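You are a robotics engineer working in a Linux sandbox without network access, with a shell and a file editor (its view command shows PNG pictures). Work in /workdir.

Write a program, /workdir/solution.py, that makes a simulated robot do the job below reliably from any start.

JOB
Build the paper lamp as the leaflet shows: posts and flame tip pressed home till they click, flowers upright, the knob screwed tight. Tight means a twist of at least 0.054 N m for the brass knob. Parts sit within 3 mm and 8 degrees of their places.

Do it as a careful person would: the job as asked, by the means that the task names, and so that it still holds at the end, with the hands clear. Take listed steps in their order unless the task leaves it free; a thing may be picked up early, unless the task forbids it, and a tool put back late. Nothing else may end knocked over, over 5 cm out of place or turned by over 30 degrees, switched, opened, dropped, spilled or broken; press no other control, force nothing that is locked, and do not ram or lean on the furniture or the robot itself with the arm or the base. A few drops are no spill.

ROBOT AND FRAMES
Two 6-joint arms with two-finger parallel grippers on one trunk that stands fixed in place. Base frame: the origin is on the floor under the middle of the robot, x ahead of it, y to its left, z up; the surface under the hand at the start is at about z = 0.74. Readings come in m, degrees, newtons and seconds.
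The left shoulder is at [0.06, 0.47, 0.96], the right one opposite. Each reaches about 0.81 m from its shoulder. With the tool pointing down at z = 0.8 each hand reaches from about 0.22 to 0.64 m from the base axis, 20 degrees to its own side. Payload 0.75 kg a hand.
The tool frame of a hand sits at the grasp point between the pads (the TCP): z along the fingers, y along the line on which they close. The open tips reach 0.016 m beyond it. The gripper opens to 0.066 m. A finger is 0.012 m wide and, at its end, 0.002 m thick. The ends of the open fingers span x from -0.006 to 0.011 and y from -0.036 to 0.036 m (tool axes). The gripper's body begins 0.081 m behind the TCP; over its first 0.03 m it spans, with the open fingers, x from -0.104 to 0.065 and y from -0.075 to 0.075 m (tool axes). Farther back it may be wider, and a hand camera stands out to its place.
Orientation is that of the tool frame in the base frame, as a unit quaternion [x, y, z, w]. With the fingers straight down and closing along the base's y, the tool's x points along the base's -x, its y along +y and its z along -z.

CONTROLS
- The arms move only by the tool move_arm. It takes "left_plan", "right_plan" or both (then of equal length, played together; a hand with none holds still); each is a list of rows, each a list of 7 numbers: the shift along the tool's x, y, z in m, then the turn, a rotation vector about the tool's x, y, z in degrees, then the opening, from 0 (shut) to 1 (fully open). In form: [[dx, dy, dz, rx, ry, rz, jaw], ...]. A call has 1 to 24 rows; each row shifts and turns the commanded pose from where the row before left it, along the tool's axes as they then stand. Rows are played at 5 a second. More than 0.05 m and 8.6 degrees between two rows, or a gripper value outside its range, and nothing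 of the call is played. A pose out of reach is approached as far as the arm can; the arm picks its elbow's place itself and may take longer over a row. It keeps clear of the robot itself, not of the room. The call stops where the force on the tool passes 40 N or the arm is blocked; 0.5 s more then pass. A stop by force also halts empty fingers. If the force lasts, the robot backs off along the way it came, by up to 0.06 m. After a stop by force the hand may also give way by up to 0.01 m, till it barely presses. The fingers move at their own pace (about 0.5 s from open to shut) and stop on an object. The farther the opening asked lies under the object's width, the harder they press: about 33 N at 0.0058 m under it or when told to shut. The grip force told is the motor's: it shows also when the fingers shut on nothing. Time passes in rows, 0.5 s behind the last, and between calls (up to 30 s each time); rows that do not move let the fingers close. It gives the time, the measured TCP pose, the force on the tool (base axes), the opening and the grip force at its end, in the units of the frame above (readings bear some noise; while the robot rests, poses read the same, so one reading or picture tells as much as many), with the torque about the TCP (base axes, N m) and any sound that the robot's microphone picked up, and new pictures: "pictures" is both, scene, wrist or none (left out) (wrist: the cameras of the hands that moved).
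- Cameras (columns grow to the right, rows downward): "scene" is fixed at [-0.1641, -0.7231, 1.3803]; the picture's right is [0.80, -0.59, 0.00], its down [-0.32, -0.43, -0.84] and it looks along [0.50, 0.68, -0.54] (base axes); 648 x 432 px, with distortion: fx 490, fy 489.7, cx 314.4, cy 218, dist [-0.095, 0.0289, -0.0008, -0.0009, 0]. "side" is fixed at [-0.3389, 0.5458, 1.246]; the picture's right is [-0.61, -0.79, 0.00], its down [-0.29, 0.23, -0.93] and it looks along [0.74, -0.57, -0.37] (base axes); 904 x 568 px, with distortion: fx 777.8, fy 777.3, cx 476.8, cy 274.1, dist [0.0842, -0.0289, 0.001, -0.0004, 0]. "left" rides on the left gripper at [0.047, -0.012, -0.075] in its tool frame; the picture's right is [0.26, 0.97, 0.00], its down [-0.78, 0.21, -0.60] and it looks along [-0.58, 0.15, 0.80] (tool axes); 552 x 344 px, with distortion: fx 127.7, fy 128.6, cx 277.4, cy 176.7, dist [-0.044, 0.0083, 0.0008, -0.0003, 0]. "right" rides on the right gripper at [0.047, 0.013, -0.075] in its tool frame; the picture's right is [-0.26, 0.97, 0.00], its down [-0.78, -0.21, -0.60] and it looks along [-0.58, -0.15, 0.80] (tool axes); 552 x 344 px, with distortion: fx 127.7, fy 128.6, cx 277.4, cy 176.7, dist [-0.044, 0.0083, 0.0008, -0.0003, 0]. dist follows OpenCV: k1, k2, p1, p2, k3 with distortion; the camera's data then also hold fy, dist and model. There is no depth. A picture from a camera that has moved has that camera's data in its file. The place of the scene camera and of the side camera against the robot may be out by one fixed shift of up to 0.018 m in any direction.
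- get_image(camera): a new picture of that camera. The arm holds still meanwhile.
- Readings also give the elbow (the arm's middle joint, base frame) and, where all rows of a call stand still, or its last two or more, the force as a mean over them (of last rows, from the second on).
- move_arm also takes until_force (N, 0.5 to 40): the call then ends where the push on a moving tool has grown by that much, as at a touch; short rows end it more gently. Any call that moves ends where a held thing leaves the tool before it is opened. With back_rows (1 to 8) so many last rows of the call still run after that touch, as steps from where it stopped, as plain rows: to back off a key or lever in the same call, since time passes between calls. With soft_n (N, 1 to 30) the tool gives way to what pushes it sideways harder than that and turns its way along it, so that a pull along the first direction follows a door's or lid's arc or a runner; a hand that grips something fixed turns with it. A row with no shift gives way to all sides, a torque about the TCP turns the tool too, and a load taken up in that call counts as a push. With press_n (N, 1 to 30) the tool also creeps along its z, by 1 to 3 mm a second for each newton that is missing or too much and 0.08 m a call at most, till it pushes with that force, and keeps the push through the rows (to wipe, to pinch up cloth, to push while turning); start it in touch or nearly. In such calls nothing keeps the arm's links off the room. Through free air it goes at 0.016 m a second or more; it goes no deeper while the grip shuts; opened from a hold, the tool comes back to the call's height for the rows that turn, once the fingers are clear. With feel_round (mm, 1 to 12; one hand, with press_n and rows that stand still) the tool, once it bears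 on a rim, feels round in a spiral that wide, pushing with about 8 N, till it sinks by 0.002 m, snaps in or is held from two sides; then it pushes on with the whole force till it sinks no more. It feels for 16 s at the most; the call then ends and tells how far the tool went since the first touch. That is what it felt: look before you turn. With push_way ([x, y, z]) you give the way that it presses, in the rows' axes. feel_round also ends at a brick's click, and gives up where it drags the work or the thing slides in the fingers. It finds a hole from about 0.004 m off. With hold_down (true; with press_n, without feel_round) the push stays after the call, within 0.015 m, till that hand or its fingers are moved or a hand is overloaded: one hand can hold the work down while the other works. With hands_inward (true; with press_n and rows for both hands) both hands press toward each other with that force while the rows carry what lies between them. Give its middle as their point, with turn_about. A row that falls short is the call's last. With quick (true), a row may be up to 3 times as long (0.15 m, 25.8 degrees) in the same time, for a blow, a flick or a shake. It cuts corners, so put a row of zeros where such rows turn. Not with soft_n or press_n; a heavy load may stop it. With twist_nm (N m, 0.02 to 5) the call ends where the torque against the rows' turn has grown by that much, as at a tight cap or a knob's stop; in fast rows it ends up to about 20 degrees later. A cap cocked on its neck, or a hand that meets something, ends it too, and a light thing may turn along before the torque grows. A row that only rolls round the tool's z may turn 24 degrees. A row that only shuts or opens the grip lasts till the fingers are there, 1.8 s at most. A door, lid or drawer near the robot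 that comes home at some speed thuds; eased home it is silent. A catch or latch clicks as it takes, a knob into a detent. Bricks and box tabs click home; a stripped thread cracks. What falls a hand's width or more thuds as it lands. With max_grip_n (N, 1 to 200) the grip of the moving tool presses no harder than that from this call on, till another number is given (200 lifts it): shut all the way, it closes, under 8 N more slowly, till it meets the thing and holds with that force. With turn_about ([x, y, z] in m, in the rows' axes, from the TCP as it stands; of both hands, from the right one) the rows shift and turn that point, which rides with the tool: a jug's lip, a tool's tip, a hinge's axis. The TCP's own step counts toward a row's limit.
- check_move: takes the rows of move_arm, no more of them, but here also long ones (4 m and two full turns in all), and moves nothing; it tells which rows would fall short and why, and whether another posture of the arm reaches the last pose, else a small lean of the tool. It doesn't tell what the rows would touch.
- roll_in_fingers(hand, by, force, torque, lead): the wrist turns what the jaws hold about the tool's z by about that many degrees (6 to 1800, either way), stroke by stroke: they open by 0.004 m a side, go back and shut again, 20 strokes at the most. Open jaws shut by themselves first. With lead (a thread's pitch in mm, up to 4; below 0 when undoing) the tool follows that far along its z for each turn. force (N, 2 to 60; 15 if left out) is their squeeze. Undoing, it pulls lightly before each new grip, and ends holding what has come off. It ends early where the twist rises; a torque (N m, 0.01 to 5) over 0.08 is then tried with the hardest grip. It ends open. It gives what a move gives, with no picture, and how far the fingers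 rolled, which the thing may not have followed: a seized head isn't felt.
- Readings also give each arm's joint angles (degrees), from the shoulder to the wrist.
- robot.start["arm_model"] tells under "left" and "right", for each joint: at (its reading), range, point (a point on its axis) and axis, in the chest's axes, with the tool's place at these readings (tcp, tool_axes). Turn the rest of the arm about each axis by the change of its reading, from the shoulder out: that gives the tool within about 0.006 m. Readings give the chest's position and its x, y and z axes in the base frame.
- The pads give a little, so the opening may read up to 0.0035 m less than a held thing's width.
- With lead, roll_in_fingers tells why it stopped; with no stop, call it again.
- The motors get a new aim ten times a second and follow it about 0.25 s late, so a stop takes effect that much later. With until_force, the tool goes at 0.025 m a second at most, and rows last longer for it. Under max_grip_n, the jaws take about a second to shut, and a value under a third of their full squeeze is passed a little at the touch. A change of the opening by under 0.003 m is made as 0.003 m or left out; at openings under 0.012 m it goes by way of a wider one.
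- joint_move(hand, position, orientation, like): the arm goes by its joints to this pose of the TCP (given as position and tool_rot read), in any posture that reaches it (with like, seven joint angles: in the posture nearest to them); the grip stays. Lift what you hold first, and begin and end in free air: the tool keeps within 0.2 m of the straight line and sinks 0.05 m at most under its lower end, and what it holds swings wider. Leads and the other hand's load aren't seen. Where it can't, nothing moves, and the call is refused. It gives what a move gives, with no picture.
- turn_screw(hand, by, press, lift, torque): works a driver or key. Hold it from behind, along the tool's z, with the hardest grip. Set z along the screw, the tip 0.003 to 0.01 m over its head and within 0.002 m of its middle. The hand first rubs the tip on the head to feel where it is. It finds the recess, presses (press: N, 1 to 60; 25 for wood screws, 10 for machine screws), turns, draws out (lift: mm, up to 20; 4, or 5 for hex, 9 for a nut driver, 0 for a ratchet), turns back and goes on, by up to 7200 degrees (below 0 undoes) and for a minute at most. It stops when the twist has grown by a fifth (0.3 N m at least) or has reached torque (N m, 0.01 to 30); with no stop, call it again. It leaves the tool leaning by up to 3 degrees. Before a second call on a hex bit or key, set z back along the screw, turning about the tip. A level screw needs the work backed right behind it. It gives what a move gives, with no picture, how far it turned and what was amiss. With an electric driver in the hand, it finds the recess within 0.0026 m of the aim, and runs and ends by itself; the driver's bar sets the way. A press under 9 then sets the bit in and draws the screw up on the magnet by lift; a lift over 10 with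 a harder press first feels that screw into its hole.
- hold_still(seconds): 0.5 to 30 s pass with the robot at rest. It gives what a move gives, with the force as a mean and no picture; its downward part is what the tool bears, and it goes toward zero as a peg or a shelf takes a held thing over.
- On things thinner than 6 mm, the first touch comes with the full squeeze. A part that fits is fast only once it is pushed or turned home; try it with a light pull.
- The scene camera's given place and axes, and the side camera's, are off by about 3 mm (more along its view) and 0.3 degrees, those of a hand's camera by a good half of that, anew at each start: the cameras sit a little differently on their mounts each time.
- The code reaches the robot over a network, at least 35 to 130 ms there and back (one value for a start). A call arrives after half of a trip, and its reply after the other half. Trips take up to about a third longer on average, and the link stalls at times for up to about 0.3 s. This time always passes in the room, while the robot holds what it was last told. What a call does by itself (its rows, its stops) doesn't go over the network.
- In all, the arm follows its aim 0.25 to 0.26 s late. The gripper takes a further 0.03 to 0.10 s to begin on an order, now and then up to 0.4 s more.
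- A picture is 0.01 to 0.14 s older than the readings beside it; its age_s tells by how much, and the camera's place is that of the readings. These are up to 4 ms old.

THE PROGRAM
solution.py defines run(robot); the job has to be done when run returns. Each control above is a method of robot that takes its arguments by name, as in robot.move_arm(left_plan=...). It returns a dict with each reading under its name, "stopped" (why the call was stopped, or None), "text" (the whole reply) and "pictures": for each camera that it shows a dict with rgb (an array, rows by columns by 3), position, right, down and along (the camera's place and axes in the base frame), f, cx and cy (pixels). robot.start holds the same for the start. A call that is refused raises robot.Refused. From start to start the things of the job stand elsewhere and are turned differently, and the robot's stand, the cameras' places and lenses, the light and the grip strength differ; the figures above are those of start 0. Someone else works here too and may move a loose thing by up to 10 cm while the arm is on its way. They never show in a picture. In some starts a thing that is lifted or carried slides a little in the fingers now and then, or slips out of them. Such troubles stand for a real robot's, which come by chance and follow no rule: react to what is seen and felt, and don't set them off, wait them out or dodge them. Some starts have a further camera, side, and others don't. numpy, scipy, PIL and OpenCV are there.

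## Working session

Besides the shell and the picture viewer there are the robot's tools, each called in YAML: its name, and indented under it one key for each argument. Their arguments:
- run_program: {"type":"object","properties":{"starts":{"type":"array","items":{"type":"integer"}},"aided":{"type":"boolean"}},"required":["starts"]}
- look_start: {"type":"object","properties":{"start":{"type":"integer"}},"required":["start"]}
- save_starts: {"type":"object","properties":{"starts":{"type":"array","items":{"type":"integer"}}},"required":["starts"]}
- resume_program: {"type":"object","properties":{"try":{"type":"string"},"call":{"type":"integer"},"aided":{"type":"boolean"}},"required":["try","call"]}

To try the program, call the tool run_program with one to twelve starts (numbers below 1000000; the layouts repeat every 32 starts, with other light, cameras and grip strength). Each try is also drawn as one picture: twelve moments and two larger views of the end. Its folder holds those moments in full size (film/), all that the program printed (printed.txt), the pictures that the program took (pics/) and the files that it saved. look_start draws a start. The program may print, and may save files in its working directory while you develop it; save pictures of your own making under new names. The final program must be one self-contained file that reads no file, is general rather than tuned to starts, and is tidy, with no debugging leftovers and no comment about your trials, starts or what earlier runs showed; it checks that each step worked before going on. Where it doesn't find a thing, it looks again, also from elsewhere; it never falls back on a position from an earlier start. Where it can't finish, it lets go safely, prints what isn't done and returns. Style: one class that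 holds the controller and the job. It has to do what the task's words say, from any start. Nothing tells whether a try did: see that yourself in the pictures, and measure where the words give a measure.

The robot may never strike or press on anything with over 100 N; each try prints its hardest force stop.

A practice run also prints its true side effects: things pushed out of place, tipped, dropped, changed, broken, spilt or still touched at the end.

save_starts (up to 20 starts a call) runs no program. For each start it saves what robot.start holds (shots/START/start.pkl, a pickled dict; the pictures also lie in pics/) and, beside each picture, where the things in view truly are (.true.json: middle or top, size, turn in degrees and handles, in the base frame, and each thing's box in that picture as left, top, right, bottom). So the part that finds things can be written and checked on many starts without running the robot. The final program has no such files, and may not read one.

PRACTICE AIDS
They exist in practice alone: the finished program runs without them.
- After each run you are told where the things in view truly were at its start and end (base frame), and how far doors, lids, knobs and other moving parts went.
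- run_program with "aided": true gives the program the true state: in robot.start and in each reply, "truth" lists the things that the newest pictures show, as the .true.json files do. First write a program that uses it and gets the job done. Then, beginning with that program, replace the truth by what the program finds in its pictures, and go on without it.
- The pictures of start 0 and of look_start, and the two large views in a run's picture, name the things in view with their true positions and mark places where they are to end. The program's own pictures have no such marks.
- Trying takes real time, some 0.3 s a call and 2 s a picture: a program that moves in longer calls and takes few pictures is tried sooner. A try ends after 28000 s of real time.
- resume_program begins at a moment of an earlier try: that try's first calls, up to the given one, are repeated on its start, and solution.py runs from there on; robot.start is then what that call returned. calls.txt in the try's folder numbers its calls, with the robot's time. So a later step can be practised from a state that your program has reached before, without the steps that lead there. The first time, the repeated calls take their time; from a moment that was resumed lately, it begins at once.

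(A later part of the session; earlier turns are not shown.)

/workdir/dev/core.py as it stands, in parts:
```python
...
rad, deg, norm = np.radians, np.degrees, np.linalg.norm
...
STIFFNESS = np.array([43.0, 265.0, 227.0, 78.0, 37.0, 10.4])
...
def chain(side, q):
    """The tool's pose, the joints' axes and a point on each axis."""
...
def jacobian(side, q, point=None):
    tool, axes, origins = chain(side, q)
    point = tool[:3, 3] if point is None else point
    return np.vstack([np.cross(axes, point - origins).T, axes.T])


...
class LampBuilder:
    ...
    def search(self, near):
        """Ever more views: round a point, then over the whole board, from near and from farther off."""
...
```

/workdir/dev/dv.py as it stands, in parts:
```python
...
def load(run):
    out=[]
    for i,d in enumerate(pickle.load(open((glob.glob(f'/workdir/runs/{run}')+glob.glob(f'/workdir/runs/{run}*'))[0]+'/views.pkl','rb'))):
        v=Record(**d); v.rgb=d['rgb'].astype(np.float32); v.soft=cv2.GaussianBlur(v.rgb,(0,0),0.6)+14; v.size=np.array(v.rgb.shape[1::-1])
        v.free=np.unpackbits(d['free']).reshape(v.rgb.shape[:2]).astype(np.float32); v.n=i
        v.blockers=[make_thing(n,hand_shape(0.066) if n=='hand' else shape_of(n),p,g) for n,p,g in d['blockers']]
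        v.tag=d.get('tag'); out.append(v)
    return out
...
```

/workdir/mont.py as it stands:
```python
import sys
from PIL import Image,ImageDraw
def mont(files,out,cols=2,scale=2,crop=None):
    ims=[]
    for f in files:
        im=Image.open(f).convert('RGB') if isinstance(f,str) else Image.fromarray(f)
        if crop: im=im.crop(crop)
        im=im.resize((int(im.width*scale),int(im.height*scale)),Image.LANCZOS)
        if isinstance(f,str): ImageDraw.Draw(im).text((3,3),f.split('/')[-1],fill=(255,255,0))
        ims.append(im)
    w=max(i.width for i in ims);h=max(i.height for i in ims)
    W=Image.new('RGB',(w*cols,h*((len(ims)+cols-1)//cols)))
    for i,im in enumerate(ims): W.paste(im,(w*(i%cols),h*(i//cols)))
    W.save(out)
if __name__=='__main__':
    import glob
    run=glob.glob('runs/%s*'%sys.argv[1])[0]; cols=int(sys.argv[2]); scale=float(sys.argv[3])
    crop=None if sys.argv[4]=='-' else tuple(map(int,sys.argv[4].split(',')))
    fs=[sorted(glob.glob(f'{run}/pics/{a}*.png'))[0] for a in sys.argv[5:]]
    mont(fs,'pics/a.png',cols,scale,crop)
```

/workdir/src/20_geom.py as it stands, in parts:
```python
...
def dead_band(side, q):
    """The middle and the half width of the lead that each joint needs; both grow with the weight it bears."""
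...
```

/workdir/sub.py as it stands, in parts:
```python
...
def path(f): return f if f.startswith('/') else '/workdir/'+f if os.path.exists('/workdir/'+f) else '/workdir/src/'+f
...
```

run_program:
  starts: [26,200,219,226,229,234,239,244]

```text
start 26: the program ran to its end; ended at 1336 s after 1023 calls; force stops 0; side effects: none; picture: runs/046_start26/film.png
truly, at the start (base frame, m): battery candle middle [0.444, -0.005, 0.773], turned -174.0 degrees; paper pane middle [0.585, 0.185, 0.815], turned 0.0 degrees; paper pane middle [0.585, 0.233, 0.815], turned 0.0 degrees; paper pane middle [0.585, 0.281, 0.815], turned 0.0 degrees; paper pane middle [0.585, 0.329, 0.815], turned 0.0 degrees; lattice lid middle [0.492, -0.313, 0.758], turned -179.0 degrees; flame tip middle [0.587, 0.395, 0.757], turned -175.0 degrees; grooved post middle [0.445, -0.139, 0.766], turned -141.0 degrees; grooved post middle [0.493, -0.139, 0.766], turned -141.0 degrees; grooved post middle [0.541, -0.139, 0.766], turned -141.0 degrees; grooved post middle [0.589, -0.139, 0.766], turned -141.0 degrees; brass knob middle [0.469, 0.072, 0.759], turned -71.0 degrees; lamp base middle [0.57, 0.05, 0.762], turned -90.0 degrees; grey craft board middle [0.535, 0.05, 0.758], turned -90.0 degrees; calculator clear button middle [0.691, 0.24, 0.756], slid to -0.0 (shut 0.0, open 0.002); calculator zero button middle [0.691, 0.213, 0.756], slid to -0.0 (shut 0.0, open 0.002)
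truly, at the end (base frame, m): battery candle middle [0.493, 0.035, 0.795], turned -125.0 degrees; paper pane middle [0.487, 0.085, 0.835], turned 8.0 degrees; paper pane middle [0.543, 0.042, 0.835], turned -82.0 degrees; paper pane middle [0.501, -0.015, 0.835], turned -172.0 degrees; paper pane middle [0.445, 0.028, 0.835], turned -82.0 degrees; lattice lid middle [0.494, 0.035, 0.912], turned -173.0 degrees; flame tip middle [0.493, 0.035, 0.829], turned -127.0 degrees; grooved post middle [0.452, -0.022, 0.834], turned 10.0 degrees; grooved post middle [0.536, 0.092, 0.834], turned -173.0 degrees; grooved post middle [0.551, -0.007, 0.834], turned 99.0 degrees; grooved post middle [0.437, 0.077, 0.834], turned -173.0 degrees; brass knob middle [0.494, 0.035, 0.924], turned -59.0 degrees; washers drawer middle [0.531, -0.654, 1.083], slid to 0.0 (shut 0.0, open 0.095); spares drawer middle [0.531, -0.654, 1.024], slid to 0.0 (shut 0.0, open 0.095); cells drawer middle [0.531, -0.654, 1.142], slid to -0.0 (shut 0.0, open 0.095)
truly, parts that move: calculator clear button slides from 0 (shut) to 2 (open) mm: -0 at the start, -0 to -0 on the way, -0 at the end; calculator zero button slides from 0 (shut) to 2 (open) mm: -0 at the start, -0 to -0 on the way, -0 at the end; top desk drawer slides from 0 (shut) to 364 (open) mm: 0 at the start, 0 to 0 on the way, 0 at the end; spares drawer slides from 0 (shut) to 95 (open) mm: 0 at the start, 0 to 0 on the way, 0 at the end; cash box left dial turns from 0 (shut) to 324 (open) degrees: 0 at the start, 0 to 0 on the way, 0 at the end; calculator plus button slides from 0 (shut) to 2 (open) mm: -0 at the start, -0 to -0 on the way, -0 at the end; washers drawer slides from 0 (shut) to 95 (open) mm: 0 at the start, 0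 to 0 on the way, 0 at the end; cells drawer slides from 0 (shut) to 95 (open) mm: -0 at the start, -0 to -0 on the way, -0 at the end
Trouble: the pane 3 has slipped out of the fingers.
The knob is tight, with about 0.12 N m.

start 200: the program ran to its end; ended at 1519 s after 1210 calls; force stops 0; side effects: none; picture: runs/046_start200/film.png
truly, at the start (base frame, m): battery candle middle [0.391, 0.033, 0.773], turned -105.0 degrees; paper pane middle [0.485, 0.035, 0.815], turned 0.0 degrees; paper pane middle [0.485, 0.083, 0.815], turned 0.0 degrees; paper pane middle [0.485, 0.131, 0.815], turned 0.0 degrees; paper pane middle [0.485, 0.179, 0.815], turned 0.0 degrees; lattice lid middle [0.378, -0.471, 0.758], turned 62.0 degrees; flame tip middle [0.323, -0.152, 0.757], turned 127.0 degrees; grooved post middle [0.345, -0.289, 0.766], turned -144.0 degrees; grooved post middle [0.393, -0.289, 0.766], turned -144.0 degrees; grooved post middle [0.441, -0.289, 0.766], turned -144.0 degrees; grooved post middle [0.489, -0.289, 0.766], turned -144.0 degrees; brass knob middle [0.302, 0.22, 0.751], turned -104.0 degrees; lamp base middle [0.47, -0.1, 0.762], turned -90.0 degrees; grey craft board middle [0.435, -0.1, 0.758], turned -90.0 degrees; lamp leaflet middle [0.669, -0.328, 0.873], turned -90.0 degrees; calculator zero button middle [0.591, 0.064, 0.756], slid to -0.0 (shut 0.0, open 0.002)
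truly, at the end (base frame, m): battery candle middle [0.471, -0.106, 0.795], turned -147.0 degrees; paper pane middle [0.472, -0.056, 0.835], turned 179.0 degrees; paper pane middle [0.522, -0.107, 0.835], turned -91.0 degrees; paper pane middle [0.47, -0.156, 0.835], turned 179.0 degrees; paper pane middle [0.422, -0.105, 0.835], turned -92.0 degrees; lattice lid middle [0.471, -0.106, 0.912], turned 178.0 degrees; flame tip middle [0.471, -0.106, 0.83], turned 138.0 degrees; grooved post middle [0.42, -0.155, 0.834], turned 1.0 degrees; grooved post middle [0.522, -0.057, 0.834], turned -1.0 degrees; grooved post middle [0.422, -0.055, 0.834], turned 0.0 degrees; grooved post middle [0.52, -0.157, 0.834], turned 87.0 degrees; brass knob middle [0.471, -0.106, 0.924], turned 16.0 degrees; wind-up radio middle [0.5, 0.457, 0.782], turned -91.0 degrees; washers drawer middle [0.431, -0.804, 1.083], slid to 0.0 (shut 0.0, open 0.095); spares drawer middle [0.431, -0.804, 1.024], slid to 0.0 (shut 0.0, open 0.095); folded glasses middle [0.444, -0.659, 0.761], turned -8.0 degrees
truly, parts that move: calculator zero button slides from 0 (shut) to 2 (open) mm: -0 at the start, -0 to -0 on the way, -0 at the end; calculator plus button slides from 0 (shut) to 2 (open) mm: -0 at the start, -0 to -0 on the way, -0 at the end; spares drawer slides from 0 (shut) to 95 (open) mm: 0 at the start, 0 to 0 on the way, 0 at the end; cash box left dial turns from 0 (shut) to 324 (open) degrees: 0 at the start, 0 to 0 on the way, 0 at the end; calculator equals button slides from 0 (shut) to 2 (open) mm: -0 at the start, -0 to -0 on the way, -0 at the end; washers drawer slides from 0 (shut) to 95 (open) mm: 0 at the start, 0 to 0 on the way, 0 at the end; wind-up radio crank turns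 from 0 (shut) to 360 (open) degrees: -0 at the start, -0 to -0 on the way, -0 at the end; wind-up radio mode switch slides from 0 (shut) to 16 (open) mm: 0 at the start, 0 to 0 on the way, 0 at the end
Trouble: the flame has slipped out of the fingers.
Trouble: the post 4 has slipped out of the fingers.
Trouble: the pane 1 has slipped out of the fingers.
Trouble: the pane 2 has slipped out of the fingers.
Trouble: the pane 3 has slipped out of the fingers.
Trouble: the lid has slipped out of the fingers.
Trouble: the knob has slipped out of the fingers.
The knob is tight, with about 0.22 N m.

start 219: the program ran to its end; ended at 1360 s after 1103 calls; force stops 0; side effects: none; picture: runs/046_start219/film.png
truly, at the start (base frame, m): battery candle middle [0.48, 0.131, 0.773], turned -35.0 degrees; paper pane middle [0.585, 0.085, 0.815], turned 0.0 degrees; paper pane middle [0.585, 0.133, 0.815], turned 0.0 degrees; paper pane middle [0.585, 0.181, 0.815], turned 0.0 degrees; paper pane middle [0.585, 0.229, 0.815], turned 0.0 degrees; lattice lid middle [0.475, -0.483, 0.758], turned 98.0 degrees; flame tip middle [0.422, 0.095, 0.757], turned 174.0 degrees; grooved post middle [0.445, -0.239, 0.766], turned -146.0 degrees; grooved post middle [0.493, -0.239, 0.766], turned -146.0 degrees; grooved post middle [0.541, -0.239, 0.766], turned -146.0 degrees; grooved post middle [0.589, -0.239, 0.766], turned -146.0 degrees; brass knob middle [0.614, 0.31, 0.759], turned -140.0 degrees; grey craft board middle [0.535, -0.05, 0.758], turned -90.0 degrees; lamp base middle [0.57, -0.05, 0.762], turned -90.0 degrees; calculator clear button middle [0.691, 0.14, 0.756], slid to -0.0 (shut 0.0, open 0.002); calculator zero button middle [0.691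, 0.113, 0.756], slid to -0.0 (shut 0.0, open 0.002)
truly, at the end (base frame, m): battery candle middle [0.491, -0.095, 0.795], turned -58.0 degrees; paper pane middle [0.501, -0.046, 0.835], turned 167.0 degrees; paper pane middle [0.54, -0.106, 0.835], turned -102.0 degrees; paper pane middle [0.48, -0.144, 0.835], turned 167.0 degrees; paper pane middle [0.442, -0.084, 0.835], turned -103.0 degrees; lattice lid middle [0.491, -0.095, 0.912], turned 77.0 degrees; flame tip middle [0.491, -0.095, 0.829], turned -143.0 degrees; grooved post middle [0.431, -0.133, 0.834], turned -10.0 degrees; grooved post middle [0.55, -0.057, 0.834], turned 79.0 degrees; grooved post middle [0.529, -0.155, 0.834], turned 80.0 degrees; grooved post middle [0.453, -0.036, 0.834], turned -10.0 degrees; brass knob middle [0.491, -0.095, 0.924], turned -71.0 degrees; bunch of keys middle [0.505, 0.522, 0.743], turned 24.0 degrees; washers drawer middle [0.531, -0.754, 1.083], slid to 0.0 (shut 0.0, open 0.095); wind-up radio crank middle [0.618, 0.493, 0.839], turned to -0.0 degrees (shut 0.0, open 360.0); spares drawer middle [0.531, -0.754, 1.024], slid to 0.0 (shut 0.0, open 0.095)
truly, parts that move: calculator clear button slides from 0 (shut) to 2 (open) mm: -0 at the start, -0 to -0 on the way, -0 at the end; calculator zero button slides from 0 (shut) to 2 (open) mm: -0 at the start, -0 to -0 on the way, -0 at the end; wind-up radio crank turns from 0 (shut) to 360 (open) degrees: -0 at the start, -0 to -0 on the way, -0 at the end; right pencil drawer slides from 0 (shut) to 300 (open) mm: 0 at the start, 0 to 0 on the way, 0 at the end; top desk drawer slides from 0 (shut) to 364 (open) mm: 0 at the start, 0 to 0 on the way, 0 at the end; spares drawer slides from 0 (shut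) to 95 (open) mm: 0 at the start, 0 to 0 on the way, 0 at the end; calculator plus button slides from 0 (shut) to 2 (open) mm: -0 at the start, -0 to -0 on the way, -0 at the end; washers drawer slides from 0 (shut) to 95 (open) mm: 0 at the start, 0 to 0 on the way, 0 at the end
Trouble: the pane 2 has slipped out of the fingers.
The knob is tight, with about 0.21 N m.

start 226: the program ran to its end; ended at 1554 s after 1266 calls; force stops 0; side effects: none; picture: runs/046_start226/film.png
truly, at the start (base frame, m): battery candle middle [0.345, 0.002, 0.773], turned -124.0 degrees; paper pane middle [0.485, 0.185, 0.815], turned 0.0 degrees; paper pane middle [0.485, 0.233, 0.815], turned 0.0 degrees; paper pane middle [0.485, 0.281, 0.815], turned 0.0 degrees; paper pane middle [0.485, 0.329, 0.815], turned 0.0 degrees; lattice lid middle [0.387, -0.313, 0.758], turned 14.0 degrees; flame tip middle [0.338, 0.067, 0.757], turned -55.0 degrees; grooved post middle [0.345, -0.139, 0.766], turned -144.0 degrees; grooved post middle [0.393, -0.139, 0.766], turned -144.0 degrees; grooved post middle [0.441, -0.139, 0.766], turned -144.0 degrees; grooved post middle [0.489, -0.139, 0.766], turned -144.0 degrees; brass knob middle [0.302, 0.223, 0.751], turned 45.0 degrees; grey craft board middle [0.435, 0.05, 0.758], turned -90.0 degrees; lamp base middle [0.47, 0.05, 0.762], turned -90.0 degrees
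truly, at the end (base frame, m): battery candle middle [0.47, 0.049, 0.795], turned -125.0 degrees; paper pane middle [0.469, 0.1, 0.835], turned 1.0 degrees; paper pane middle [0.519, 0.05, 0.835], turned -90.0 degrees; paper pane middle [0.484, 0.307, 0.833], turned 0.0 degrees; paper pane middle [0.485, 0.331, 0.815], turned 0.0 degrees; lattice lid middle [0.387, -0.313, 0.758], turned 14.0 degrees; flame tip middle [0.47, 0.049, 0.83], turned -155.0 degrees; grooved post middle [0.419, 0.099, 0.834], turned 178.0 degrees; grooved post middle [0.42, -0.001, 0.834], turned 3.0 degrees; grooved post middle [0.519, 0.1, 0.834], turned 179.0 degrees; grooved post middle [0.52, 0.0, 0.834], turned 93.0 degrees; brass knob middle [0.302, 0.223, 0.751], turned 45.0 degrees; washers drawer middle [0.431, -0.654, 1.083], slid to 0.0 (shut 0.0, open 0.095); spares drawer middle [0.431, -0.654, 1.024], slid to 0.0 (shut 0.0, open 0.095); cells drawer middle [0.431, -0.654, 1.142], slid to -0.0 (shut 0.0, open 0.095); folded glasses middle [0.424, -0.532, 0.761], turned 15.0 degrees
truly, parts that move: wind-up radio crank turns from 0 (shut) to 360 (open) degrees: -0 at the start, -0 to -0 on the way, -0 at the end; right pencil drawer slides from 0 (shut) to 300 (open) mm: 0 at the start, 0 to 0 on the way, 0 at the end; spares drawer slides from 0 (shut) to 95 (open) mm: 0 at the start, 0 to 0 on the way, 0 at the end; calculator plus button slides from 0 (shut) to 2 (open) mm: -0 at the start, -0 to -0 on the way, -0 at the end; washers drawer slides from 0 (shut) to 95 (open) mm: 0 at the start, 0 to 0 on the way, 0 at the end; cells drawer slides from 0 (shut) to 95 (open) mm: -0 at the start, -0 to -0 on the way, -0 at the end; calculator equals button slides from 0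 (shut) to 2 (open) mm: -0 at the start, -0 to -0 on the way, -0 at the end; calculator zero button slides from 0 (shut) to 2 (open) mm: -0 at the start, -0 to -0 on the way, -0 at the end
Trouble: the pane 1 has slipped out of the fingers.
Trouble: the pane 3 has slipped out of the fingers.
Trouble: the pane 3 is not to be found.
Trouble: the pane 3 is not to be found.
Trouble: the pane 3 is not to be found.
Trouble: the pane 3 is not to be found.
Trouble: the pane 3 is not to be found.
GAVE UP the pane 3 is not to be found

start 229: the program ran to its end; ended at 1369 s after 1038 calls; force stops 0; side effects: none; picture: runs/046_start229/film.png
truly, at the start (base frame, m): battery candle middle [0.324, 0.023, 0.773], turned 165.0 degrees; paper pane middle [0.485, 0.035, 0.815], turned 0.0 degrees; paper pane middle [0.485, 0.083, 0.815], turned 0.0 degrees; paper pane middle [0.485, 0.131, 0.815], turned 0.0 degrees; paper pane middle [0.485, 0.179, 0.815], turned 0.0 degrees; lattice lid middle [0.388, -0.534, 0.758], turned -116.0 degrees; flame tip middle [0.322, 0.236, 0.757], turned -139.0 degrees; grooved post middle [0.345, -0.289, 0.766], turned -138.0 degrees; grooved post middle [0.393, -0.289, 0.766], turned -138.0 degrees; grooved post middle [0.441, -0.289, 0.766], turned -138.0 degrees; grooved post middle [0.489, -0.289, 0.766], turned -138.0 degrees; brass knob middle [0.379, 0.148, 0.759], turned -45.0 degrees; grey craft board middle [0.435, -0.1, 0.758], turned -90.0 degrees; calculator clear button middle [0.591, 0.09, 0.756], slid to -0.0 (shut 0.0, open 0.002); calculator zero button middle [0.591, 0.063, 0.756], slid to -0.0 (shut 0.0, open 0.002); lamp base middle [0.47, -0.1, 0.762], turned -90.0 degrees
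truly, at the end (base frame, m): battery candle middle [0.45, -0.095, 0.795], turned 155.0 degrees; paper pane middle [0.441, -0.045, 0.835], turned -170.0 degrees; paper pane middle [0.5, -0.085, 0.835], turned -80.0 degrees; paper pane middle [0.46, -0.143, 0.835], turned -169.0 degrees; paper pane middle [0.402, -0.103, 0.835], turned -79.0 degrees; lattice lid middle [0.451, -0.094, 0.912], turned -170.0 degrees; flame tip middle [0.45, -0.095, 0.83], turned 177.0 degrees; grooved post middle [0.411, -0.152, 0.834], turned 102.0 degrees; grooved post middle [0.491, -0.036, 0.834], turned 102.0 degrees; grooved post middle [0.509, -0.134, 0.834], turned 103.0 degrees; grooved post middle [0.392, -0.054, 0.834], turned 13.0 degrees; brass knob middle [0.451, -0.094, 0.924], turned -134.0 degrees; bunch of keys middle [0.383, 0.446, 0.743], turned 26.0 degrees; washers drawer middle [0.431, -0.804, 1.083], slid to 0.0 (shut 0.0, open 0.095); spares drawer middle [0.431, -0.804, 1.024], slid to 0.0 (shut 0.0, open 0.095); cells drawer middle [0.431, -0.804, 1.142], slid to -0.0 (shut 0.0, open 0.095)
truly, parts that move: calculator clear button slides from 0 (shut) to 2 (open) mm: -0 at the start, -0 to -0 on the way, -0 at the end; calculator zero button slides from 0 (shut) to 2 (open) mm: -0 at the start, -0 to -0 on the way, -0 at the end; wind-up radio mode switch slides from 0 (shut) to 16 (open) mm: 0 at the start, 0 to 0 on the way, 0 at the end; cash box right dial turns from 0 (shut) to 324 (open) degrees: 0 at the start, 0 to 0 on the way, 0 at the end; spares drawer slides from 0 (shut) to 95 (open) mm: 0 at the start, 0 to 0 on the way, 0 at the end; calculator plus button slides from 0 (shut) to 2 (open) mm: -0 at the start, -0 to -0 on the way, -0 at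 the end; calculator equals button slides from 0 (shut) to 2 (open) mm: -0 at the start, -0 to -0 on the way, -0 at the end; washers drawer slides from 0 (shut) to 95 (open) mm: 0 at the start, 0 to 0 on the way, 0 at the end
Trouble: the pane 2 has slipped out of the fingers.
Trouble: the pane 3 has slipped out of the fingers.
Trouble: the lid has slipped out of the fingers.
Trouble: the knob has slipped out of the fingers.
The knob is tight, with about 0.23 N m.

start 234: the program ran to its end; ended at 1574 s after 1300 calls; force stops 0; side effects: none; picture: runs/046_start234/film.png
truly, at the start (base frame, m): battery candle middle [0.394, 0.108, 0.769], turned -147.0 degrees; paper pane middle [0.585, 0.035, 0.815], turned 0.0 degrees; paper pane middle [0.585, 0.083, 0.815], turned 0.0 degrees; paper pane middle [0.585, 0.131, 0.815], turned 0.0 degrees; paper pane middle [0.585, 0.179, 0.815], turned 0.0 degrees; lattice lid middle [0.571, -0.532, 0.758], turned -38.0 degrees; flame tip middle [0.494, 0.129, 0.757], turned 71.0 degrees; grooved post middle [0.445, -0.289, 0.766], turned -147.0 degrees; grooved post middle [0.493, -0.289, 0.766], turned -147.0 degrees; grooved post middle [0.541, -0.289, 0.766], turned -147.0 degrees; grooved post middle [0.589, -0.289, 0.766], turned -147.0 degrees; brass knob middle [0.453, 0.222, 0.759], turned -174.0 degrees; lamp base middle [0.57, -0.1, 0.762], turned -90.0 degrees; grey craft board middle [0.535, -0.1, 0.758], turned -90.0 degrees; wind-up radio crank middle [0.608, 0.403, 0.839], turned to -0.0 degrees (shut 0.0, open 360.0)
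truly, at the end (base frame, m): battery candle middle [0.481, -0.134, 0.795], turned 170.0 degrees; paper pane middle [0.482, -0.085, 0.835], turned -180.0 degrees; paper pane middle [0.532, -0.134, 0.835], turned -90.0 degrees; paper pane middle [0.482, -0.184, 0.835], turned -180.0 degrees; paper pane middle [0.432, -0.134, 0.835], turned -90.0 degrees; lattice lid middle [0.482, -0.134, 0.912], turned -91.0 degrees; flame tip middle [0.481, -0.134, 0.829], turned 117.0 degrees; grooved post middle [0.432, -0.184, 0.834], turned 90.0 degrees; grooved post middle [0.532, -0.084, 0.834], turned 3.0 degrees; grooved post middle [0.532, -0.184, 0.834], turned 90.0 degrees; grooved post middle [0.432, -0.084, 0.834], turned 1.0 degrees; brass knob middle [0.482, -0.134, 0.924], turned -136.0 degrees; bunch of keys middle [0.494, 0.514, 0.743], turned 2.0 degrees; wind-up radio crank middle [0.608, 0.403, 0.839], turned to -0.0 degrees (shut 0.0, open 360.0); wind-up radio mode switch middle [0.572, 0.406, 0.771], slid to 0.0 (shut 0.0, open 0.016)
truly, parts that move: wind-up radio crank turns from 0 (shut) to 360 (open) degrees: -0 at the start, -0 to -0 on the way, -0 at the end; right pencil drawer slides from 0 (shut) to 300 (open) mm: 0 at the start, 0 to 0 on the way, 0 at the end; spares drawer slides from 0 (shut) to 95 (open) mm: 0 at the start, 0 to 0 on the way, 0 at the end; top desk drawer slides from 0 (shut) to 364 (open) mm: 0 at the start, 0 to 0 on the way, 0 at the end; calculator plus button slides from 0 (shut) to 2 (open) mm: -0 at the start, -0 to -0 on the way, -0 at the end; wind-up radio mode switch slides from 0 (shut) to 16 (open) mm: 0 at the start, 0 to 0 on the way, 0 at the end; calculator clear button slides from 0 (shut) to 2 (open) mm: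 -0 at the start, -0 to -0 on the way, -0 at the end; calculator zero button slides from 0 (shut) to 2 (open) mm: -0 at the start, -0 to -0 on the way, -0 at the end
Trouble: the post 1 has slipped out of the fingers.
Trouble: the pane 1 has slipped out of the fingers.
Trouble: the pane 2 has slipped out of the fingers.
Trouble: the pane 3 has slipped out of the fingers.
Trouble: the pane 4 has slipped out of the fingers.
Trouble: the lid has slipped out of the fingers.
The knob is tight, with about 0.21 N m.

start 239: the program ran to its end; ended at 1889 s after 1401 calls; force stops 0; side effects: none; picture: runs/046_start239/film.png
truly, at the start (base frame, m): battery candle middle [0.316, -0.136, 0.773], turned -136.0 degrees; paper pane middle [0.485, 0.035, 0.815], turned 0.0 degrees; paper pane middle [0.485, 0.083, 0.815], turned 0.0 degrees; paper pane middle [0.485, 0.131, 0.815], turned 0.0 degrees; paper pane middle [0.485, 0.179, 0.815], turned 0.0 degrees; lattice lid middle [0.474, -0.522, 0.758], turned 67.0 degrees; flame tip middle [0.325, -0.026, 0.757], turned -88.0 degrees; grooved post middle [0.345, -0.289, 0.766], turned -149.0 degrees; grooved post middle [0.393, -0.289, 0.766], turned -149.0 degrees; grooved post middle [0.441, -0.289, 0.766], turned -149.0 degrees; grooved post middle [0.489, -0.289, 0.766], turned -149.0 degrees; brass knob middle [0.406, 0.0, 0.759], turned 117.0 degrees; grey craft board middle [0.435, -0.1, 0.758], turned -90.0 degrees; lamp base middle [0.47, -0.1, 0.762], turned -90.0 degrees; calculator zero button middle [0.591, 0.063, 0.756], slid to -0.0 (shut 0.0, open 0.002); calculator equals button middle [0.591, 0.036, 0.756], slid to -0.0 (shut 0.0, open 0.002)
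truly, at the end (base frame, m): battery candle middle [0.47, -0.099, 0.795], turned -96.0 degrees; paper pane middle [0.469, -0.05, 0.835], turned 180.0 degrees; paper pane middle [0.52, -0.099, 0.835], turned -90.0 degrees; paper pane middle [0.47, -0.15, 0.835], turned -180.0 degrees; paper pane middle [0.486, 0.249, 0.766], turned 0.0 degrees; lattice lid middle [0.474, -0.522, 0.758], turned 67.0 degrees; flame tip middle [0.47, -0.1, 0.831], turned 176.0 degrees; grooved post middle [0.42, -0.15, 0.834], turned 91.0 degrees; grooved post middle [0.52, -0.05, 0.834], turned 92.0 degrees; grooved post middle [0.42, -0.05, 0.834], turned 2.0 degrees; grooved post middle [0.52, -0.15, 0.834], turned 93.0 degrees; brass knob middle [0.357, -0.011, 0.759], turned 97.0 degrees; bunch of keys middle [0.371, 0.481, 0.743], turned 15.0 degrees; wind-up radio crank middle [0.51, 0.445, 0.839], turned to -0.0 degrees (shut 0.0, open 360.0); wind-up radio mode switch middle [0.474, 0.447, 0.771], slid to 0.0 (shut 0.0, open 0.016); wind-up radio middle [0.503, 0.477, 0.782], turned -76.0 degrees
truly, parts that move: calculator zero button slides from 0 (shut) to 2 (open) mm: -0 at the start, -0 to -0 on the way, -0 at the end; calculator equals button slides from 0 (shut) to 2 (open) mm: -0 at the start, -0 to -0 on the way, -0 at the end; wind-up radio crank turns from 0 (shut) to 360 (open) degrees: -0 at the start, -0 to -0 on the way, -0 at the end; right pencil drawer slides from 0 (shut) to 300 (open) mm: 0 at the start, 0 to 0 on the way, 0 at the end; spares drawer slides from 0 (shut) to 95 (open) mm: 0 at the start, 0 to 0 on the way, 0 at the end; calculator plus button slides from 0 (shut) to 2 (open) mm: -0 at the start, -0 to -0 on the way, -0 at the end; wind-up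 radio mode switch slides from 0 (shut) to 16 (open) mm: 0 at the start, 0 to 0 on the way, 0 at the end; left pencil drawer slides from 0 (shut) to 300 (open) mm: 0 at the start, 0 to 0 on the way, 0 at the end
Trouble: the knob has slipped out of the fingers.
Trouble: the pane 2 has slipped out of the fingers.
Trouble: the pane 4 has slipped out of the fingers.
Trouble: the pane 4 is not to be found.
Trouble: the pane 4 is not to be found.
Trouble: the pane 4 is not to be found.
Trouble: the pane 4 is not to be found.
Trouble: the pane 4 is not to be found.
GAVE UP the pane 4 is not to be found

start 244: the program ran to its end; ended at 1321 s after 1018 calls; force stops 0; side effects: none; picture: runs/046_start244/film.png
truly, at the start (base frame, m): battery candle middle [0.399, 0.301, 0.773], turned -95.0 degrees; paper pane middle [0.535, 0.135, 0.815], turned 0.0 degrees; paper pane middle [0.535, 0.183, 0.815], turned 0.0 degrees; paper pane middle [0.535, 0.231, 0.815], turned 0.0 degrees; paper pane middle [0.535, 0.279, 0.815], turned 0.0 degrees; lattice lid middle [0.431, -0.423, 0.758], turned -83.0 degrees; flame tip middle [0.345, 0.239, 0.749], turned -109.0 degrees; grooved post middle [0.395, -0.189, 0.766], turned -143.0 degrees; grooved post middle [0.443, -0.189, 0.766], turned -143.0 degrees; grooved post middle [0.491, -0.189, 0.766], turned -143.0 degrees; grooved post middle [0.539, -0.189, 0.766], turned -143.0 degrees; brass knob middle [0.522, 0.35, 0.759], turned 66.0 degrees; lamp base middle [0.52, 0.0, 0.762], turned -90.0 degrees; grey craft board middle [0.485, 0.0, 0.758], turned -90.0 degrees; wind-up radio crank middle [0.563, 0.538, 0.839], turned to -0.0 degrees (shut 0.0, open 360.0); calculator plus button middle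 [0.641, 0.11, 0.756], slid to -0.0 (shut 0.0, open 0.002)
truly, at the end (base frame, m): battery candle middle [0.439, -0.007, 0.795], turned -18.0 degrees; paper pane middle [0.446, 0.042, 0.835], turned -8.0 degrees; paper pane middle [0.489, -0.014, 0.835], turned -98.0 degrees; paper pane middle [0.432, -0.057, 0.835], turned 172.0 degrees; paper pane middle [0.39, -0.001, 0.835], turned -98.0 degrees; lattice lid middle [0.439, -0.007, 0.912], turned -98.0 degrees; grooved post middle [0.383, -0.05, 0.834], turned -5.0 degrees; grooved post middle [0.496, 0.035, 0.834], turned 84.0 degrees; grooved post middle [0.482, -0.064, 0.834], turned 83.0 degrees; grooved post middle [0.397, 0.049, 0.834], turned -6.0 degrees; brass knob middle [0.439, -0.007, 0.924], turned 0.0 degrees; washers drawer middle [0.481, -0.704, 1.083], slid to 0.0 (shut 0.0, open 0.095); spares drawer middle [0.481, -0.704, 1.024], slid to 0.0 (shut 0.0, open 0.095); cells drawer middle [0.481, -0.704, 1.142], slid to -0.0 (shut 0.0, open 0.095); wind-up radio crank middle [0.563, 0.538, 0.839], turned to -0.0 degrees (shut 0.0, open 360.0); bunch of keys middle [0.449, 0.597, 0.743], turned 10.0 degrees
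truly, parts that move: wind-up radio crank turns from 0 (shut) to 360 (open) degrees: -0 at the start, -0 to -0 on the way, -0 at the end; calculator plus button slides from 0 (shut) to 2 (open) mm: -0 at the start, -0 to -0 on the way, -0 at the end; spares drawer slides from 0 (shut) to 95 (open) mm: 0 at the start, 0 to 0 on the way, 0 at the end; calculator equals button slides from 0 (shut) to 2 (open) mm: -0 at the start, -0 to -0 on the way, -0 at the end; washers drawer slides from 0 (shut) to 95 (open) mm: 0 at the start, 0 to 0 on the way, 0 at the end; cells drawer slides from 0 (shut) to 95 (open) mm: -0 at the start, -0 to -0 on the way, -0 at the end; calculator zero button slides from 0 (shut) to 2 (open) mm: -0 at the start, -0 to -0 on the way, -0 at the end; calculator clear button slides from 0 (shut) to 2 (open) mm: -0 at the start, -0 to -0 on the way, -0 at the end
Trouble: the pane 1 has slipped out of the fingers.
Trouble: the knob has slipped out of the fingers.
The knob is tight, with about 0.16 N m.
```

```bash
cd /workdir && python3 - <<'EOF'
import glob,re,pickle,sys,numpy as np
sys.path.insert(0,'dev')
import core
for f in sorted(glob.glob('runs/0*/log.txt')):
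    L=open(f).read().splitlines()
    for i,l in enumerate(L):
        if '!! move_arm' in l and 'left the tool' in l:
            call=int(re.search(r'#(\d+)',l).group(1))
            prev=[x for x in L[:i] if ' take ' in x]
            ntake=len(prev)
            g=[x for x in L[:i] if 'gripped' in x]
            try:
                M=pickle.load(open(f.replace('log.txt','moves.pkl'),'rb')); m=[m for m in M if m['call']==call][0]
                d=(core.chain(m['side'],m['q'])[0]-core.chain(m['side'],m['q0'])[0])[:3,3]*1e3
            except Exception as e: d=np.zeros(3)
            print(f[5:-8],call,'take#',ntake,prev[-1][9:45].split()[:4] if prev else '',g[-1][:14] if g else '',l[:9],re.search(r'row \d+',l).group(0),d.round())
EOF
grep -l "left the tool" runs/043*/printed.txt; ls -d runs/*/ | wc -l;  grep -h "hangs\|lift \|started" runs/046_start200/log.txt runs/046_start244/log.txt | cut -c9-120; grep "click\|snap" runs/046_start244/log.txt | cut -c1-150
```

```text
029_start4 574 take# 16 ['570]', 'take', 'lid', '0.87'] [ 699.2 #573]  [ 699.2 # row 3 [ 1. -0. 31.]
030_start7 588 take# 14 ['584]', 'take', 'lid', '0.93'] [ 708.1 #587]  [ 708.1 # row 3 [-1.  0. 29.]
030_start7 605 take# 15 ['601]', 'take', 'lid', '0.91'] [ 726.8 #604]  [ 726.8 # row 3 [-1. -0. 29.]
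031_start5 902 take# 16 ['618]', 'take', 'knob', '0.65'] [ 759.5 #621]  [1174.0 # row 2 [ 16. -14.   7.]
031_start6 799 take# 18 ['792]', 'take', 'lid', '0.86'] [ 903.6 #795]  [ 904.7 # row 4 [ 9. 37. 82.]
033_start35 730 take# 14 ['725]', 'take', 'knob', '0.83'] [ 913.5 #729]  [ 913.5 # row 3 [-1.  2. 29.]
038_start20 955 take# 16 ['680]', 'take', 'knob', '0.79'] [ 838.8 #684]  [1246.0 # row 1 [-0.  0.  7.]
038_start23 795 take# 19 ['790]', 'take', 'knob', '0.59'] [1072.2 #794]  [1072.2 # row 3 [-2.  1. 30.]
045_start219 987 take# 21 ['761]', 'take', 'knob', '0.88'] [ 931.3 #764]  [1254.0 # row 4 [ 11. -15.   4.]
runs/043_start26/printed.txt
147
#856]    started 2 [-0.26 -2.49 11.38]
#857]    lift 0.1 [-1.00 -0.77  0.99]
#858]    lift 0.25 [-0.49 -0.28  0.74]
#859]    lift 0.4 [-0.14 -0.14  0.66]
#860]    lift 0.55 [-0.41  0.01  1.45]
#861]    lift 0.7 [ 0.58 -1.16  2.55]
#862]    hangs 13.21 (0.89, -0.0) (0.89, 0.0) (0.45, 10.5)
#863]    lift 0.1 [-0.33 -0.61  1.35]
#864]    lift 0.25 [-0.42 -0.93  3.14]
#865]    hangs 15.62 (0.92, -0.1) (0.92, -0.0) (0.43, 7.3)
#879]    started 3 [-0.33 -1.75 11.52]
#880]    lift 0.1 [ 0.70 -0.54  9.29]
#881]    hangs 19.87 (0.8, -0.1) (0.81, -0.1) (0.8, 0.5)
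#895]    started 2 [-1.39  3.31  7.89]
#896]    lift 0.1 [-0.62  1.99  0.26]
#897]    lift 0.25 [-0.62  1.89  0.36]
#898]    lift 0.4 [-0.61  1.28  0.74]
#899]    lift 0.55 [-0.56  0.96  0.84]
#900]    lift 0.7 [-0.25 -0.47  0.95]
#901]    lift 0.85 [-0.42  1.31  0.78]
#902]    lift 1.0 [-0.05  0.63  1.69]
#903]    lift 1.15 [-0.13  0.48  1.57]
#904]    lift 1.3 [-0.09  0.36  1.30]
#905]    lift 1.45 [-0.07  0.40  1.40]
#906]    lift 1.6 [-0.07  0.40  1.40]
#907]    hangs 8.49 (0.9, 0.9) (0.9, 0.9) (0.89, 0.9)
#908]    lift 0.1 [ 0.09  0.92  0.99]
#909]    lift 0.25 [ 0.18  0.92  0.99]
#910]    lift 0.4 [ 0.18  1.01  1.00]
#911]    lift 0.55 [ 0.41  1.17  1.29]
#912]    lift 0.7 [ 0.56  0.94  1.29]
#913]    lift 0.85 [ 0.56  0.94  1.29]
#914]    lift 1.0 [ 0.43  1.21  1.27]
#915]    lift 1.15 [ 0.43  1.18  1.87]
#916]    lift 1.3 [ 0.12  1.26  0.89]
#917]    lift 1.45 [-0.05  1.02  1.18]
#918]    lift 1.6 [-0.00  0.87  5.29]
#919]    hangs 13.3 (0.88, 5.7) (0.89, 5.7) (0.9, 5.8)
#691]    started 3 [-0.64  1.50  7.98]
#692]    lift 0.1 [ 2.08  0.13  9.21]
#693]    hangs 17.42 (0.89, 0.6) (0.9, 0.7) (0.9, 0.7)
#707]    started 3 [ 0.02  0.40  8.10]
#708]    lift 0.1 [-0.08  0.18  1.47]
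#709]    lift 0.25 [-0.04  0.10  1.70]
#710]    lift 0.4 [ 0.12  0.00  1.70]
#711]    lift 0.55 [-0.07 -0.05  1.40]
#712]    lift 0.7 [-0.35  0.18  3.60]
#713]    hangs 11.92 (0.9, 0.3) (0.91, 0.4) (0.91, 0.5)
#714]    lift 0.1 [-0.28  1.18  1.14]
#715]    lift 0.25 [-0.38  1.28  1.24]
#716]    lift 0.4 [-0.37  1.28  1.24]
#717]    lift 0.55 [ 0.15  0.16  3.64]
#718]    hangs 16.41 (0.91, 0.8) (0.91, 0.8) (0.91, 0.9)
#729]    started 3 [-0.81  1.03  6.30]
#730]    lift 0.1 [-0.72  0.98  0.19]
#731]    lift 0.25 [-0.72  0.99  0.29]
#732]    lift 0.4 [-0.73  0.99  0.19]
#733]    lift 0.55 [-0.46  0.19  3.98]
#734]    hangs 10.84 (0.89, 4.2) (0.9, 4.3) (0.9, 4.4)
[ 127.6 #95]    !! move_arm None ['heard: snap']
[ 243.8 #195]    !! move_arm None ['heard: snap']
[ 297.3 #236]    !! move_arm None ['heard: snap']
[ 348.3 #281]    !! move_arm None ['heard: snap']
[ 399.0 #321]    !! move_arm None ['heard: snap']
```

```bash
cd /workdir && grep -n "def dead_band" -A14 src/20_geom.py; cat > dev/t_lift.py <<'EOF'
from dv import *
for run,a,b in (('046_start200',876,881),('046_start200',895,906),('046_start244',689,693)):
    M=pickle.load(open(f'/workdir/runs/{run}/moves.pkl','rb'))
    print(run)
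    for m in M:
        if a<=m['call']<=b:
            s=m['side']; mid,half=dead_band(s,m['q'])
            print(m['call'],len(m['aims']),deg(m['q']),deg(m['aims'][-1]-m['q']-mid),np.round(m['force']),(chain(s,m['q'])[0][2,3]*1e3).round(1),(chain(s,m['aims'][-1])[0][2,3]*1e3).round(1))
    print(deg(half))
EOF
cd dev; python3 t_lift.py
```

```text
101:def dead_band(side, q):
102-    """The middle and the half width of the lead that each joint needs; both grow with the weight it bears."""
103-    tool, axes, origins = chain(side, q)
104-    centres = [(origins[0] + origins[2]) / 2, (origins[2] + origins[3]) / 2, origins[3] + 0.09 * tool[:3, 2]]
105-    load = np.zeros(6)
106-    for centre, weight, count in zip(centres, LINK_WEIGHTS, (2, 4, 6)):
107-        load[:count] += (axes * np.cross(centre - origins, -Z * weight)).sum(1)[:count]
108-    return SAG * load, DEAD_BAND + BAND_GROWTH * np.abs(load)
109-
110-
111-@functools.lru_cache(None)
112-def hand_spheres(opening):
113-    """Rows of centre and radius that fill the hand, in its tool frame, with a margin that grows toward the wrist."""
114-    along = np.linspace(0, 1, 13)[:, None] ** 1.7
115-    finger = np.vstack([np.array([tip, 1.2, 14.8, 1.4]) * (1 - along) + np.array([root, 15.5, -55, 10.5]) * along
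046_start200
877 2 [ 53.43  48.81  46.16   6.62  40.91 -10.88] [-0.18  1.55  0.37  0.04  0.73 -0.22] [ 4.00 -6.00 10.00] 944.2 941.7
878 1 [ 53.46  48.80  46.14   6.50  40.98 -10.79] [-0.03  0.92  0.69  0.06  0.80 -0.10] [ 1.00  0.00  6.00] 944.3 947.0
879 3 [ 48.98  55.16  33.87  25.12  54.29 -40.03] [-0.21  1.56 -0.72  0.06  0.64  0.14] [-14.00  14.00  -1.00] 942.7 949.1
880 1 [ 48.80  55.73  30.91  24.50  56.79 -38.84] [ 0.03  0.53  0.14 -0.18  0.06  0.18] [ 3.00 -3.00  2.00] 952.0 965.5
[ 0.15  1.06  0.43  0.20  0.22  0.18]
046_start200
895 2 [ 50.87  52.07  39.64  16.69  48.97 -26.18] [-0.13  1.54 -0.70  0.22  0.57 -0.05] [-13.00  15.00   0.00] 940.3 946.7
896 1 [ 51.01  52.46  38.88  16.12  49.10 -25.45] [ 0.04  0.16 -0.28  0.30 -0.42 -0.62] [-3.00  5.00  0.00] 940.6 963.2
897 1 [ 51.02  52.46  38.86  16.06  49.08 -25.31] [ 0.00  0.32 -0.33  0.43 -0.43 -0.82] [-2.00  5.00 -0.00] 940.7 961.9
898 1 [ 51.10  52.43  38.91  15.91  48.86 -25.26] [-0.07  0.51 -0.44  0.62 -0.25 -0.90] [ 2.00 -2.00  0.00] 941.1 960.5
899 1 [ 51.12  52.43  38.92  15.92  48.75 -25.30] [-0.17  0.66 -0.52  0.64 -0.17 -0.89] [-1.00  2.00 -0.00] 941.2 959.2
900 1 [ 51.17  52.44  39.09  16.12  48.15 -25.52] [-0.24  0.81 -0.75  0.46  0.55 -0.70] [ 9.00 -9.00  3.00] 941.3 957.4
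901 1 [ 50.98  52.41  39.01  16.44  48.79 -25.95] [-0.08  0.99 -0.73  0.17  0.10 -0.29] [-12.00  16.00  -3.00] 941.1 955.6
902 1 [ 50.99  52.42  38.93  16.47  48.61 -26.00] [ 0.03  1.14 -0.72 -0.03 -0.14 -0.27] [-2.00  4.00  0.00] 942.0 954.9
903 1 [ 51.03  52.45  38.87  16.39  48.63 -26.03] [ 0.00  1.27 -0.73  0.05  0.33 -0.26] [-8.00 10.00  0.00] 941.9 952.4
904 1 [ 50.99  52.69  38.42  16.47  49.00 -26.01] [ 0.04  1.19 -0.34  0.23 -0.00 -0.32] [-15.00  19.00  -2.00] 941.6 951.0
905 1 [ 51.01  52.77  38.21  16.34  49.19 -26.01] [ 0.02 -1.79  1.05  0.10 -0.82 -0.34] [ 16.00 -20.00  -3.00] 941.7 978.9
906 1 [ 51.00  52.77  38.21  16.37  49.18 -26.05] [ 0.03 -1.94  1.11  0.38 -0.85 -0.33] [ 14.00 -16.00  -4.00] 941.7 980.7
[ 0.15  1.05  0.43  0.19  0.23  0.18]
046_start244
689 2 [51.81 48.50 36.09 -2.33 82.34  8.39] [ 0.09  1.49  0.61  0.03 -0.04  0.05] [-3.00  3.00 10.00] 948.1 945.4
690 1 [51.82 48.85 35.77 -2.33 83.08  8.35] [-0.01  0.43  0.84  0.03 -0.32  0.04] [-8.00 11.00  0.00] 945.7 953.1
691 3 [ 50.15  49.06  35.42   3.04  83.63 -13.48] [-0.08  1.68 -1.24  0.02  0.89  0.02] [-10.00  11.00   0.00] 945.3 950.9
692 1 [ 50.12  50.12  31.70   2.80  85.84 -13.56] [ 0.18 -0.25  1.86 -0.04 -1.18  0.28] [-12.00  15.00  -5.00] 954.5 963.8
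[ 0.15  1.01  0.43  0.18  0.21  0.18]
```

```bash
cd /workdir && cat > dev/t_tau.py <<'EOF'
from dv import *
R=[]
for run in ('046_start200','046_start244','046_start234'):
    M=pickle.load(open(f'/workdir/runs/{run}/moves.pkl','rb'))
    for m in M:
        s=m['side']; mid,half=dead_band(s,m['q'])
        lead=deg(m['aims'][-1]-m['q']-mid); tau=deg(-jacobian(s,m['q'])[:3].T@np.array(m['force'])/STIFFNESS)
        R.append(np.r_[lead[:3],tau[:3],deg(m['q'][2])])
        if (run[-3:]=='244' and 686<=m['call']<=697) or (run[-3:]=='200' and (876<=m['call']<=884 or 895<=m['call']<=906)): print(m['call'],deg(m['q'][:3]),lead[:3],tau[:3])
R=np.array(R)
for k in range(3):
    A=np.c_[R[:,3+k],np.ones(len(R))]; c=np.linalg.lstsq(A,R[:,k],rcond=None)[0]; r=R[:,k]-A@c
    print(k,c,np.std(R[:,k]).round(2),np.percentile(abs(r),[50,80,95]).round(2))
EOF
cd dev; python3 t_tau.py
```

```text
877 [ 53.43  48.81  46.16] [-0.18  1.55  0.37] [-0.36  1.58  1.44]
878 [ 53.46  48.80  46.14] [-0.03  0.92  0.69] [ 1.03  0.88  0.66]
879 [ 48.98  55.16  33.87] [-0.21  1.56 -0.72] [-2.62 -0.16 -0.76]
880 [ 48.80  55.73  30.91] [ 0.03  0.53  0.14] [ 0.51  0.25  0.32]
882 [ 53.38  49.21  43.48] [ 0.16 -1.36  1.00] [ 0.88  0.07  1.05]
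884 [ 53.28  49.14  44.75] [ 0.01  0.73  0.61] [ 0.27  0.57  0.53]
895 [ 50.87  52.07  39.64] [-0.13  1.54 -0.70] [-2.17 -0.05 -0.76]
896 [ 51.01  52.46  38.88] [ 0.04  0.16 -0.28] [ 0.35  0.00 -0.23]
897 [ 51.02  52.46  38.86] [ 0.00  0.32 -0.33] [ 0.91 -0.10 -0.25]
898 [ 51.10  52.43  38.91] [-0.07  0.51 -0.44] [ 0.41  0.04  0.13]
899 [ 51.12  52.43  38.92] [-0.17  0.66 -0.52] [ 0.02 -0.04 -0.12]
900 [ 51.17  52.44  39.09] [-0.24  0.81 -0.75] [ 1.86  0.55  0.84]
901 [ 50.98  52.41  39.01] [-0.08  0.99 -0.73] [-0.95 -0.54 -1.10]
902 [ 50.99  52.42  38.93] [ 0.03  1.14 -0.72] [ 0.38  0.05 -0.11]
903 [ 51.03  52.45  38.87] [ 0.00  1.27 -0.73] [-1.02 -0.05 -0.50]
904 [ 50.99  52.69  38.42] [ 0.04  1.19 -0.34] [-1.49 -0.32 -1.09]
905 [ 51.01  52.77  38.21] [ 0.02 -1.79  1.05] [ 1.17 -0.32  0.70]
906 [ 51.00  52.77  38.21] [ 0.03 -1.94  1.11] [ 1.80 -0.46  0.44]
686 [ 51.88  48.07  36.93] [ 0.57  1.70  0.25] [ 0.80  1.03  0.60]
687 [ 51.89  48.75  35.60] [ 0.76  1.15  1.06] [ 1.04  0.48 -0.38]
689 [ 51.81  48.50  36.09] [ 0.09  1.49  0.61] [-0.46  1.37  0.74]
690 [ 51.82  48.85  35.77] [-0.01  0.43  0.84] [ 0.79 -0.02 -0.56]
691 [ 50.15  49.06  35.42] [-0.08  1.68 -1.24] [-0.52  0.02 -0.57]
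692 [ 50.12  50.12  31.70] [ 0.18 -0.25  1.86] [-0.17 -0.73 -1.21]
694 [ 51.71  49.58  32.90] [ 0.33  1.05 -1.08] [ 0.72 -0.40 -0.72]
696 [ 51.86  49.79  32.81] [-0.15 -1.39  1.05] [-0.28  0.46  1.26]
0 [ 0.07  0.02] 0.27 [ 0.10  0.23  0.38]
1 [ 0.86  0.16] 0.83 [ 0.53  0.97  1.40]
2 [ 0.49  0.10] 0.53 [ 0.23  0.48  0.83]
```

```bash
cd /workdir && for s in 26 219 226 229 234 239; do echo == $s; grep -B1 "hangs" runs/046_start$s/log.txt | grep -v look | cut -c9-100;  grep -c "lift " runs/046_start$s/log.txt; done; python3 - <<'EOF'
import glob,re,numpy as np
for f in sorted(glob.glob('runs/046*/log.txt')):
    L=open(f).read()
    S=[list(map(float,m)) for m in re.findall(r'stroke (\d+) (\S+) (\S+) (\S+) (\S+)',L)]
    if not S: continue
    S=np.array(S); G=[float(x) for x in re.findall(r'\]\s+knob \S+ (\S+)',L)]
    part=L[L.index('stroke'):]
    P=np.array([list(map(float,m)) for m in re.findall(r'lamp \S+ \d+ \[\s*(\S+)\s+(\S+)\s+\S+\] (\S+)',part)])
    print(f[5:-8],'n',len(S),'turns',int(S[0,0]),int(S[-1,0]),'gap',G[-4:],'felt',S[-6:,2].round(2),'base',np.median(S[:int(len(S)*.6),2]).round(2),S[:int(len(S)*.6),2].std().round(2),'drift',(P[-1]-P[0]).round(1))
EOF
```

```text
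== 26
#131]    hangs 11.51 (0.75, 3.0) (0.85, 3.3) (0.62, 6.7)

#742]    hangs 15.45 (0.47, 3.2) (0.76, 9.4) (0.71, 9.6)
15
== 219
#160]    hangs 14.0 (0.78, 0.1) (0.77, 0.4) (0.54, 8.4)

#175]    hangs 12.08 (0.74, -0.1) (0.74, 0.2) (0.66, 7.9)

#803]    hangs 13.81 (0.76, 0.4) (0.77, 0.5) (0.76, 0.7)

#805]    hangs 18.12 (0.75, 0.4) (0.76, 0.5) (0.77, 0.7)

#829]    hangs 10.14 (0.78, 2.9) (0.78, 3.0) (0.79, 3.1)
29
== 226
0
== 229
#756]    hangs 9.03 (0.75, 2.0) (0.75, 2.0) (0.7, 2.3)
11
== 234
#909]    hangs 7.92 (0.77, 1.4) (0.76, 1.7) (0.76, 1.8)

#920]    hangs 11.9 (0.83, 5.4) (0.81, 5.5) (0.78, 5.6)
21
== 239
0
046_start200 n 30 turns 9 6 gap [1.49, 1.35, 1.3, 1.2] felt [-0.   -0.02  0.06  0.03  0.24  0.21] base 0.01 0.02 drift [-0.7 -2.7 -1.5]
046_start219 n 30 turns 9 6 gap [1.68, 1.33, 1.25, 1.12] felt [0.03 0.05 0.03 0.13 0.22 0.25] base 0.03 0.03 drift [ 5.1 -9.5 -7.2]
046_start229 n 31 turns 9 6 gap [1.39, 1.12, 1.03, 1.05] felt [ 0.02 -0.05  0.01  0.06  0.23  0.22] base -0.01 0.02 drift [-18.4   7.7   9.9]
046_start234 n 40 turns 9 6 gap [1.83, 1.89, 1.82, 1.74] felt [0.24 0.26 0.17 0.27 0.25 0.23] base 0.03 0.04 drift [ 0.2  0.  -1.3]
046_start244 n 30 turns 9 6 gap [1.46, 1.36, 1.29, 1.18] felt [ 0.02 -0.03  0.05 -0.01  0.11  0.18] base -0.01 0.04 drift [ 0.2 -3.1 -1.2]
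046_start26 n 31 turns 9 6 gap [1.24, 0.96, 0.77, 0.77] felt [-0.08 -0.04 -0.05  0.09  0.11  0.1 ] base -0.02 0.03 drift [ 6.1 12.8  7.2]
```

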